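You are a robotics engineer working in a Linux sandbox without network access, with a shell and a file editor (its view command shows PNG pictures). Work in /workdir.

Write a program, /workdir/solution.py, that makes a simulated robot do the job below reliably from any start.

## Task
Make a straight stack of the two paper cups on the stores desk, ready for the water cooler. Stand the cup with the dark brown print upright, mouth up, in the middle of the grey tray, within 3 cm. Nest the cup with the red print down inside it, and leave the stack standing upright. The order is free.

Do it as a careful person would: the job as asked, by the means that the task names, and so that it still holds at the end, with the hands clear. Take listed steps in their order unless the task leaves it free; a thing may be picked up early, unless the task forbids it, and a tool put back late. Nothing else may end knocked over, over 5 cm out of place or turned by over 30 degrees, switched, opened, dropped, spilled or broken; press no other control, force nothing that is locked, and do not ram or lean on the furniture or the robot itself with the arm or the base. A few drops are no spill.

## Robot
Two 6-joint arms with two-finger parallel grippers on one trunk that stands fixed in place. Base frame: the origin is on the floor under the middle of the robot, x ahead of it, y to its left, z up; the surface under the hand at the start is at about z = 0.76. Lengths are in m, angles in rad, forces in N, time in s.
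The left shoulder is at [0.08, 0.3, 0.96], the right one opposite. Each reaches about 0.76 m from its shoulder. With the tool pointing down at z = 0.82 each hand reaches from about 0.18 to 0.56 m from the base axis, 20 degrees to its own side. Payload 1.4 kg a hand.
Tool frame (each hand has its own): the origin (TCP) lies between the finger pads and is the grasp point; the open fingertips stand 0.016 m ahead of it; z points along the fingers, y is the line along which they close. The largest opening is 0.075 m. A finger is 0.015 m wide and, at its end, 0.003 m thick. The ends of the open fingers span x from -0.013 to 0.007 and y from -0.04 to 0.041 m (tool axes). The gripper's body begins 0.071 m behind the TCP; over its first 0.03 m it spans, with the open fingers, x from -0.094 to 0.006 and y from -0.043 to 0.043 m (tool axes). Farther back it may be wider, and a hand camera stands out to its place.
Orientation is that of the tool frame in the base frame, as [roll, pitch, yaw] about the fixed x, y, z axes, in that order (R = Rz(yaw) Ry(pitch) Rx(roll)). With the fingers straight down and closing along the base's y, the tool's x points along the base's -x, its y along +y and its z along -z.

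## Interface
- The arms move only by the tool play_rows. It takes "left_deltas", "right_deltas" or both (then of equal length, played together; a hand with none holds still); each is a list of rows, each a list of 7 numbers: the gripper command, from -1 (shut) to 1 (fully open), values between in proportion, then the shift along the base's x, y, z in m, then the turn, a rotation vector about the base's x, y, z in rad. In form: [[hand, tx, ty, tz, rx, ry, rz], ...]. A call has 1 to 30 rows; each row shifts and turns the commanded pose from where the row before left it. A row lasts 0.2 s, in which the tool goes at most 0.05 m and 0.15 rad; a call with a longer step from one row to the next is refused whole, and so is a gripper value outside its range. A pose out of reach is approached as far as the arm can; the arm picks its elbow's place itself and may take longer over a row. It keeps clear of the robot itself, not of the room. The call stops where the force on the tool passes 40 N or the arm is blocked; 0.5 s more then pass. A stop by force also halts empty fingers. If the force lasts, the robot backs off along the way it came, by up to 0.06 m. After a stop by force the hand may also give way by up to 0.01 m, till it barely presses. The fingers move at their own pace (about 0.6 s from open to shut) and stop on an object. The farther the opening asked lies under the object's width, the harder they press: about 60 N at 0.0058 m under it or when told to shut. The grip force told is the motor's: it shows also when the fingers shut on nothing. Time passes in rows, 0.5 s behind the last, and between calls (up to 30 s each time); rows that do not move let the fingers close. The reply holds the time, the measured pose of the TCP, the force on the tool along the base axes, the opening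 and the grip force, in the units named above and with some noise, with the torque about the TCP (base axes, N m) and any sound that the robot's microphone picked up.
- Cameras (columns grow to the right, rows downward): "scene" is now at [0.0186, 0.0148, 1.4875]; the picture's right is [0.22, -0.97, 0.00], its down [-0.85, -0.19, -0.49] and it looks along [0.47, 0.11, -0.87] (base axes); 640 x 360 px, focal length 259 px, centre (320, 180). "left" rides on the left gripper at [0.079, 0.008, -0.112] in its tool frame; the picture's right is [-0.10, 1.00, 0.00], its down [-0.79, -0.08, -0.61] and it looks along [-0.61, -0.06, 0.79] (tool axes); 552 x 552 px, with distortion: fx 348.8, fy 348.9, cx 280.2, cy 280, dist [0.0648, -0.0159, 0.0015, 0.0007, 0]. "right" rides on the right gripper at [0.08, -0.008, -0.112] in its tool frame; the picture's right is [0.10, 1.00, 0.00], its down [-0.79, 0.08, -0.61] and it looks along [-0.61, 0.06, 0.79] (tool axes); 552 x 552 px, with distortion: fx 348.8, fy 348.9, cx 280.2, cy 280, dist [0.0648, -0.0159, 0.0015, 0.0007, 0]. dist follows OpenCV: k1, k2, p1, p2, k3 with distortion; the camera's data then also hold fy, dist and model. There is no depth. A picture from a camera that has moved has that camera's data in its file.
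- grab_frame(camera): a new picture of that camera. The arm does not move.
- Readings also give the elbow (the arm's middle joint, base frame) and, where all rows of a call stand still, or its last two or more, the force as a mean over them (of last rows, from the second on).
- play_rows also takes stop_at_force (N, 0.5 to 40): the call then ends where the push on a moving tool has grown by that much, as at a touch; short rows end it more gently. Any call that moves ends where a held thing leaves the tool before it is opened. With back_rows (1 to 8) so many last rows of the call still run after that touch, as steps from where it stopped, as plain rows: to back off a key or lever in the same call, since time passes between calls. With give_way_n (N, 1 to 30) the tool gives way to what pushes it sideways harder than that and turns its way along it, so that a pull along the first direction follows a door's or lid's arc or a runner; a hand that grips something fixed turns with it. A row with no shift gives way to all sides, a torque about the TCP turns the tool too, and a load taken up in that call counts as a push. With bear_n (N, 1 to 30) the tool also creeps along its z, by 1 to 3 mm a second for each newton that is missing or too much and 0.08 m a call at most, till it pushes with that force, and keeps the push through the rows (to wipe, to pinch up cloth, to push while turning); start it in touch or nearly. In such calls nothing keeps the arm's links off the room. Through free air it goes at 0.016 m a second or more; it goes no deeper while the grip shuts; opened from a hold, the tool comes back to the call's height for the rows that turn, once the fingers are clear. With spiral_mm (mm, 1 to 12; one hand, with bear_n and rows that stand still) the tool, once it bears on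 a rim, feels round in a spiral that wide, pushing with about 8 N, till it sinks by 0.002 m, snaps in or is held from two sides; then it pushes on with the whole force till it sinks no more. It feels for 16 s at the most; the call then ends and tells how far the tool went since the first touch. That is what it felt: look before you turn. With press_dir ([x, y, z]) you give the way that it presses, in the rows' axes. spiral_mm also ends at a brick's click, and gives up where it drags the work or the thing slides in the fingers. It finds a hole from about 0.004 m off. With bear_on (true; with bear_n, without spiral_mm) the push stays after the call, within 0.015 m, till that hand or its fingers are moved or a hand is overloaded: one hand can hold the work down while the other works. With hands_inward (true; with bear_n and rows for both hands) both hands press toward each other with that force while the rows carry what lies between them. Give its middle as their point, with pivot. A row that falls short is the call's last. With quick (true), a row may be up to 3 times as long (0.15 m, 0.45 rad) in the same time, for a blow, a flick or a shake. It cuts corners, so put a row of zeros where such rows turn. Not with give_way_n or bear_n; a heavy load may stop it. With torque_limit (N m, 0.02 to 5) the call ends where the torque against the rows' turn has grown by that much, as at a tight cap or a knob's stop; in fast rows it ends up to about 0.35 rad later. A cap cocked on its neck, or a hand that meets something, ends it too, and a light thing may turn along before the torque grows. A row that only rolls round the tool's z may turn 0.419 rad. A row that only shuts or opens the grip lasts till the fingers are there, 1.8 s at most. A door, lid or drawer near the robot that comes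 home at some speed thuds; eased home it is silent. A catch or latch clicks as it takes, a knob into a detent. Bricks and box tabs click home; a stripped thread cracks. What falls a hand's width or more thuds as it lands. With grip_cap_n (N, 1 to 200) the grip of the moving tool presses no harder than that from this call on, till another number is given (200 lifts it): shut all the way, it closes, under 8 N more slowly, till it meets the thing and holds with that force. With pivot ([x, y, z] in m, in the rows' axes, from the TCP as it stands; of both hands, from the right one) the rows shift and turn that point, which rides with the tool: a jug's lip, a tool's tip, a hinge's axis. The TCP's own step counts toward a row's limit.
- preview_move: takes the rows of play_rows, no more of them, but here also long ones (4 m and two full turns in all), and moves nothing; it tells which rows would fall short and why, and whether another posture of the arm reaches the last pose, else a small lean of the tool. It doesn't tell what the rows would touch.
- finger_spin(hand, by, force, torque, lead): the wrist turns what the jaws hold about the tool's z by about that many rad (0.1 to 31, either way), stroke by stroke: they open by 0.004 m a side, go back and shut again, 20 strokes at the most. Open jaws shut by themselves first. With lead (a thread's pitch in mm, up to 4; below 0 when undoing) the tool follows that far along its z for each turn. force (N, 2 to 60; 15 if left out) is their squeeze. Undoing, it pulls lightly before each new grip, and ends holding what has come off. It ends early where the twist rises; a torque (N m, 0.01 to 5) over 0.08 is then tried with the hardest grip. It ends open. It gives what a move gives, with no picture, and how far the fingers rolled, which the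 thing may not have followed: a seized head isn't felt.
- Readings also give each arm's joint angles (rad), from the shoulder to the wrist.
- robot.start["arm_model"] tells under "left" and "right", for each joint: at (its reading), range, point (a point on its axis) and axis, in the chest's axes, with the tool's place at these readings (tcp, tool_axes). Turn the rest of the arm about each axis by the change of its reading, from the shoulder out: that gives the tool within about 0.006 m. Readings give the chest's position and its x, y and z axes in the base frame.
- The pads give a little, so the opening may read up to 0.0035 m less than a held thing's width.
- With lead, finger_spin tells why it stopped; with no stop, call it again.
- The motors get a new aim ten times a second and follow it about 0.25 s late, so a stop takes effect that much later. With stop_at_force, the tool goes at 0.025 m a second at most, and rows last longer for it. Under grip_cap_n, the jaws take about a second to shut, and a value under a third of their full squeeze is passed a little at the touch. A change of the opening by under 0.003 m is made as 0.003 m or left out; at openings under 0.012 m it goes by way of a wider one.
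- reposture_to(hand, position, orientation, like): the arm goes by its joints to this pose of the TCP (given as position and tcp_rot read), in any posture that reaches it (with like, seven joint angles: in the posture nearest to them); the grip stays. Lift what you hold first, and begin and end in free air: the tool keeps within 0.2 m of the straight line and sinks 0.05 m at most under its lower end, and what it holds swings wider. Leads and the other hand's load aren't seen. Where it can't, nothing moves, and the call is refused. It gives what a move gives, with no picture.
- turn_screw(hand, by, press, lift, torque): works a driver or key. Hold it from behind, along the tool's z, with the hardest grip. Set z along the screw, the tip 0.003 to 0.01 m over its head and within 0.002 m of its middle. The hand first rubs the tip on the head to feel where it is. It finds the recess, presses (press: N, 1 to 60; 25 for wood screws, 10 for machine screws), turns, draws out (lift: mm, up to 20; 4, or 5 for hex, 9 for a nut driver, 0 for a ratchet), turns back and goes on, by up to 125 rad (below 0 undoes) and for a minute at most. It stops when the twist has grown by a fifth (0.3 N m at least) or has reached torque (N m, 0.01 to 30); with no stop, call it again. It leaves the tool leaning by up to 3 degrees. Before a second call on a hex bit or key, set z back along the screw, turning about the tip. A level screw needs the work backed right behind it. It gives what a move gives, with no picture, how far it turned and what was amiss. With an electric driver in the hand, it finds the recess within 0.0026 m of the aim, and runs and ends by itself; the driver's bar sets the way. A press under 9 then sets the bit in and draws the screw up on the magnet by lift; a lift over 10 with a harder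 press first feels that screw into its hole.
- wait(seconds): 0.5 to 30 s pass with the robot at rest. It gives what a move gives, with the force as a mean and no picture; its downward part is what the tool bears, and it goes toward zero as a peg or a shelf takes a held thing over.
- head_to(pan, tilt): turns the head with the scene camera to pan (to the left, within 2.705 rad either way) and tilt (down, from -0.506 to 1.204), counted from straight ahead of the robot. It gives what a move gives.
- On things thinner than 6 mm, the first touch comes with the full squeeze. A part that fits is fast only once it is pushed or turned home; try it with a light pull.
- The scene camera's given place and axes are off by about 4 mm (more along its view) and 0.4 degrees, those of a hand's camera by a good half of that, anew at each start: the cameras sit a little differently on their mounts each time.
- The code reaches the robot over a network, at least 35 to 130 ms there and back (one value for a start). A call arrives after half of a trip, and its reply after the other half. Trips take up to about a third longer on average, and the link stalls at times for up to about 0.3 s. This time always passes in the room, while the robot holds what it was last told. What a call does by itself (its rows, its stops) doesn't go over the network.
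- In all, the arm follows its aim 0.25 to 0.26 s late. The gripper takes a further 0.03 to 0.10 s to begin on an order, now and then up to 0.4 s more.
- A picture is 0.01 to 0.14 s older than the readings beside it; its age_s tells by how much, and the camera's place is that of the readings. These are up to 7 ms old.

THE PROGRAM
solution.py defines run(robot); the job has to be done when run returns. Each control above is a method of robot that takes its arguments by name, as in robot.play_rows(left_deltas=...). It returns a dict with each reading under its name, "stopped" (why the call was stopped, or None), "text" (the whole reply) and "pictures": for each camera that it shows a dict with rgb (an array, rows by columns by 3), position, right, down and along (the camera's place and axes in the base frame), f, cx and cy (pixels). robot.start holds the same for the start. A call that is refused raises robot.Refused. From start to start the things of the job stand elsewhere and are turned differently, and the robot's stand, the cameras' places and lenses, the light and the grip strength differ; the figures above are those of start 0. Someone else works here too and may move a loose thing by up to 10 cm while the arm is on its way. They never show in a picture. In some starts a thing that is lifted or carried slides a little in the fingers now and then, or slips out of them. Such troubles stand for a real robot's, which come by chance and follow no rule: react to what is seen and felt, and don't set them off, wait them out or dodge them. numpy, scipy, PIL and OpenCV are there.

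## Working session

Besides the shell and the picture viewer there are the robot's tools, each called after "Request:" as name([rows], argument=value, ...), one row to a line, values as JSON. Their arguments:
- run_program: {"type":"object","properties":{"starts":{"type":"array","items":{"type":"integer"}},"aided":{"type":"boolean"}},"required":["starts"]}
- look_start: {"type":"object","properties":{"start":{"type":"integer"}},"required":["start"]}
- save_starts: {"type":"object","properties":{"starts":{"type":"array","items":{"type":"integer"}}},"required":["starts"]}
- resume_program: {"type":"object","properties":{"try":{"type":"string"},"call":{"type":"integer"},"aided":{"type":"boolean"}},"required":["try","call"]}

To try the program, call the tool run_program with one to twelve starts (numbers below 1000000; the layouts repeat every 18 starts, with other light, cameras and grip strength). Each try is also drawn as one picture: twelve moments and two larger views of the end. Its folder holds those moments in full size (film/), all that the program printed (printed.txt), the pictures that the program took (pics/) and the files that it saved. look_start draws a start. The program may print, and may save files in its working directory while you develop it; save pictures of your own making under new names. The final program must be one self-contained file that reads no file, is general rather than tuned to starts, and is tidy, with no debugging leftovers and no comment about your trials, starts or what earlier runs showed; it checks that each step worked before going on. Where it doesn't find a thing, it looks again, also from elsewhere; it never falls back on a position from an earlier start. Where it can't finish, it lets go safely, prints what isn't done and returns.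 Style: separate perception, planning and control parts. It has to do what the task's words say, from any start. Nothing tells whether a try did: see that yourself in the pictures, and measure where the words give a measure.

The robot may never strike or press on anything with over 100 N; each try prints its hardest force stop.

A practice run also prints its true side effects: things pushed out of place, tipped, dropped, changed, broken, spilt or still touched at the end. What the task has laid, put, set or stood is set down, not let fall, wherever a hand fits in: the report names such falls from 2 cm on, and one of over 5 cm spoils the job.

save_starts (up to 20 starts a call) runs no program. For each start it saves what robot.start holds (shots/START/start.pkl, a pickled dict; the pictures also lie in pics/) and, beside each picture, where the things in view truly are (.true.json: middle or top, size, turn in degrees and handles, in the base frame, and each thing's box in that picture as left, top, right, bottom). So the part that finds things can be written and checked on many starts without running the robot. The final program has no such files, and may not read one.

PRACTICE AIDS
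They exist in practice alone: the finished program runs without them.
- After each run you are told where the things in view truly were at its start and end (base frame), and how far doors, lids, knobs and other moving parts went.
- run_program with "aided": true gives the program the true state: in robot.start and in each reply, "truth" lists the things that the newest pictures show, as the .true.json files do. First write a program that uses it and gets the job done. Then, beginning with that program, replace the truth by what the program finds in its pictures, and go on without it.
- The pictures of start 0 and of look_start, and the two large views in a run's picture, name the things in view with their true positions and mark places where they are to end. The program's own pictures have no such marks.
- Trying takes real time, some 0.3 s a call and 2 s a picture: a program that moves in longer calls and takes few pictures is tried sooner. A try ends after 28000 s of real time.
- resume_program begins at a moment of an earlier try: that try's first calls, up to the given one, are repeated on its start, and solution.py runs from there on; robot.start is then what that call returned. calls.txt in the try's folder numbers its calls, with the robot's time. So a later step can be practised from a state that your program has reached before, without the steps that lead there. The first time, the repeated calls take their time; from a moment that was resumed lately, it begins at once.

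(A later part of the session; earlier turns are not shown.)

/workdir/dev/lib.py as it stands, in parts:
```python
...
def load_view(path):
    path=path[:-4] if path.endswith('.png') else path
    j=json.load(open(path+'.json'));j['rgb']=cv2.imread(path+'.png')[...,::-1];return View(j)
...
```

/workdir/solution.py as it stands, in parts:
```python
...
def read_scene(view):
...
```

View /tmp/s.png

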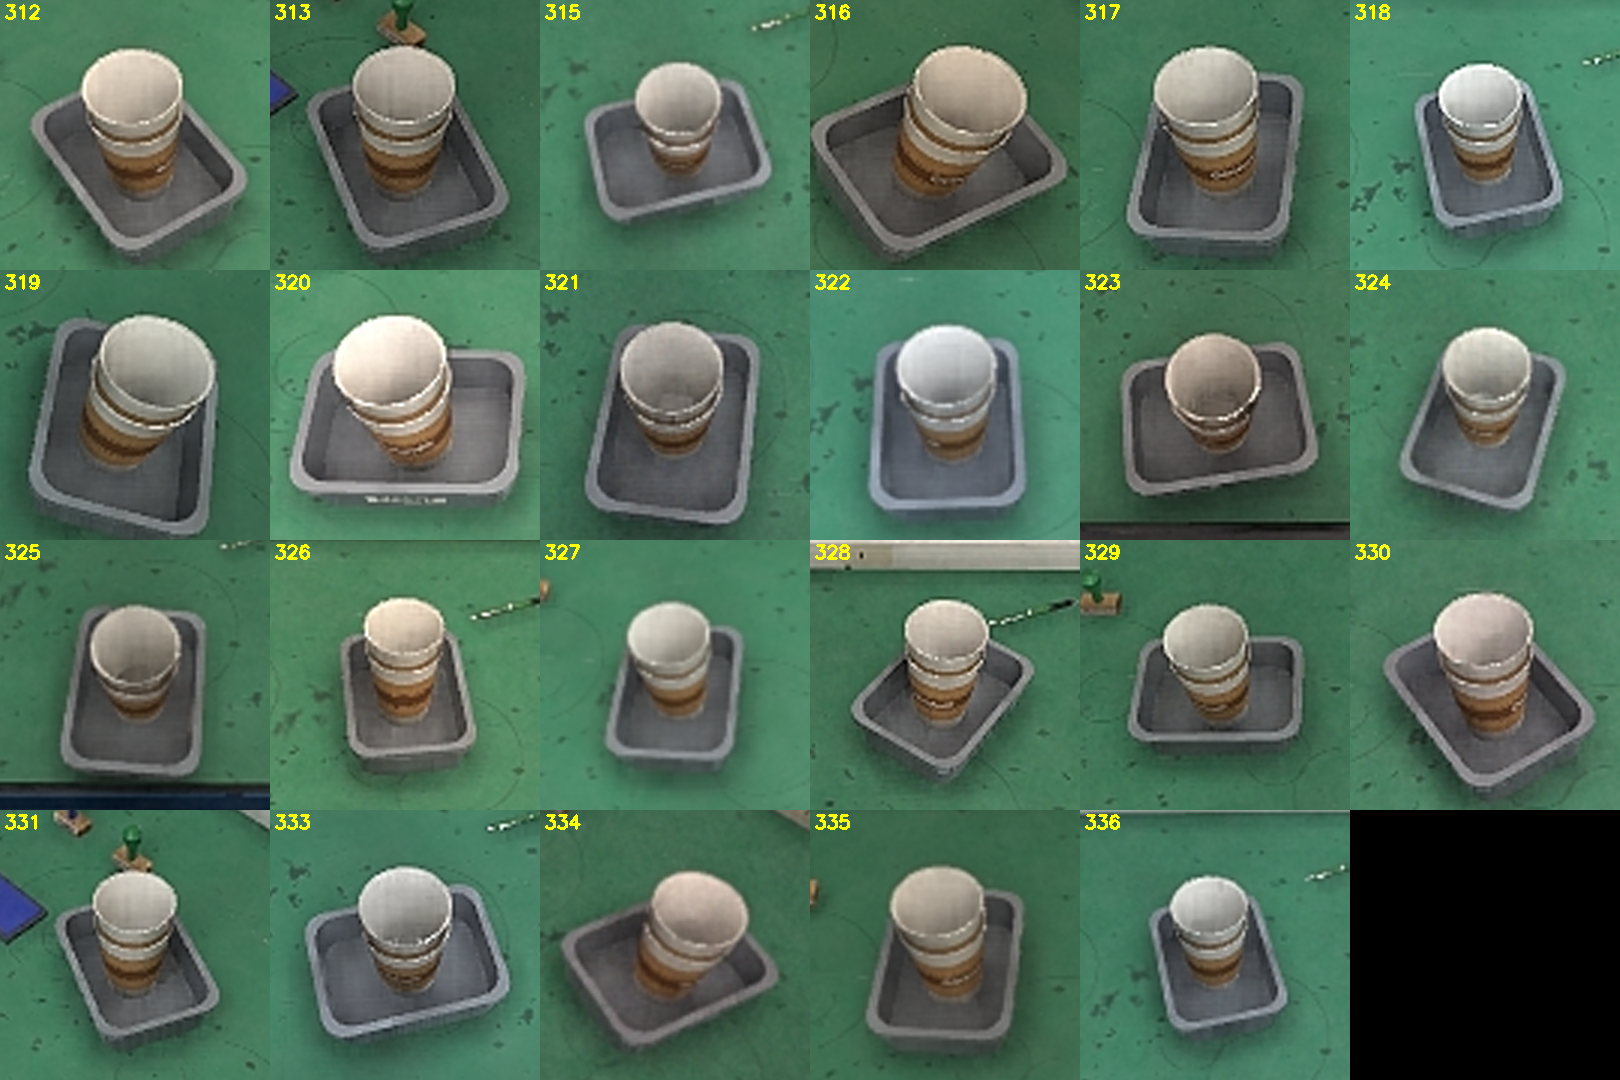

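```bash
cd /workdir/dev; cmp ../solution.py ../runs/016_start336/solution.py && cmp ../solution.py ../runs/015_start312/solution.py && echo same; cat > /tmp/v8.py <<'E'
import sys;sys.path.insert(0,'/workdir/dev')
from lib import *
for d in ('015_start313','015_start323','016_start325','016_start331','016_start333'):
    d='../runs/'+d;calls=[l.split() for l in open(d+'/calls.txt')]
    fs=[f for f in sorted(glob.glob(d+'/pics/*.png')) if not os.path.basename(f).startswith('000')]
    grabs=[i for i,c in enumerate(calls) if c[3]=='grab_frame'];print(d);n=0
    for i,f in zip(grabs,fs):
        if calls[i-1][3]=='head_to':
            s=read_scene(load_view(f));print('  t',calls[i][1],'hand pics since',n,'brown',s.brown.foot[:2],s.brown.standing,'red',s.red.foot[:2],s.red.standing);n=0
        elif 'scene' not in f: n+=1
E
OMP_NUM_THREADS=1 python3 /tmp/v8.py
```

```text
same
../runs/015_start313
  t 10.4 hand pics since 0 brown [0.4969 0.1618] True red [ 0.3826 -0.2042] True
  t 27.8 hand pics since 1 brown [0.4712 0.0944] True red [ 0.3826 -0.2042] True
  t 76.4 hand pics since 6 brown [ 0.5639 -0.0258] True red [ 0.3825 -0.2042] True
  t 121.6 hand pics since 7 brown [ 0.5655 -0.0231] True red [ 0.5655 -0.0231] True
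../runs/015_start323
  t 9.6 hand pics since 0 brown [0.4404 0.2884] True red [ 0.4562 -0.1387] True
  t 56.8 hand pics since 9 brown [0.2979 0.0451] True red [ 0.4562 -0.1388] True
  t 74.0 hand pics since 1 brown [0.2979 0.0451] True red [ 0.4892 -0.0512] True
  t 122.6 hand pics since 7 brown [0.2969 0.048 ] True red [0.2969 0.048 ] True
../runs/016_start325
  t 10.0 hand pics since 0 brown [0.444  0.2291] True red [ 0.3774 -0.1799] True
  t 50.6 hand pics since 7 brown [0.3397 0.0265] True red [ 0.3775 -0.1799] True
  t 66.8 hand pics since 1 brown [0.3397 0.0266] True red [ 0.4605 -0.1424] True
  t 106.4 hand pics since 6 brown [0.3396 0.025 ] True red [0.3396 0.025 ] True
../runs/016_start331
  t 10.2 hand pics since 0 brown [0.5024 0.1613] True red [ 0.3904 -0.204 ] True
  t 56.2 hand pics since 8 brown [ 0.5759 -0.0257] True red [ 0.3905 -0.204 ] True
  t 70.2 hand pics since 1 brown [ 0.5759 -0.0257] True red [ 0.3489 -0.1537] True
  t 112.2 hand pics since 6 brown [ 0.5743 -0.0233] True red [ 0.5743 -0.0233] True
../runs/016_start333
  t 10.1 hand pics since 0 brown [0.4449 0.2163] True red [ 0.3271 -0.1781] True
  t 49.8 hand pics since 7 brown [0.3928 0.0142] True red [ 0.3272 -0.1781] True
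  t 66.6 hand pics since 1 brown [0.3927 0.0143] True red [ 0.396  -0.1691] True
  t 107.5 hand pics since 7 brown [0.3952 0.0156] True red [0.3952 0.0156] True
```

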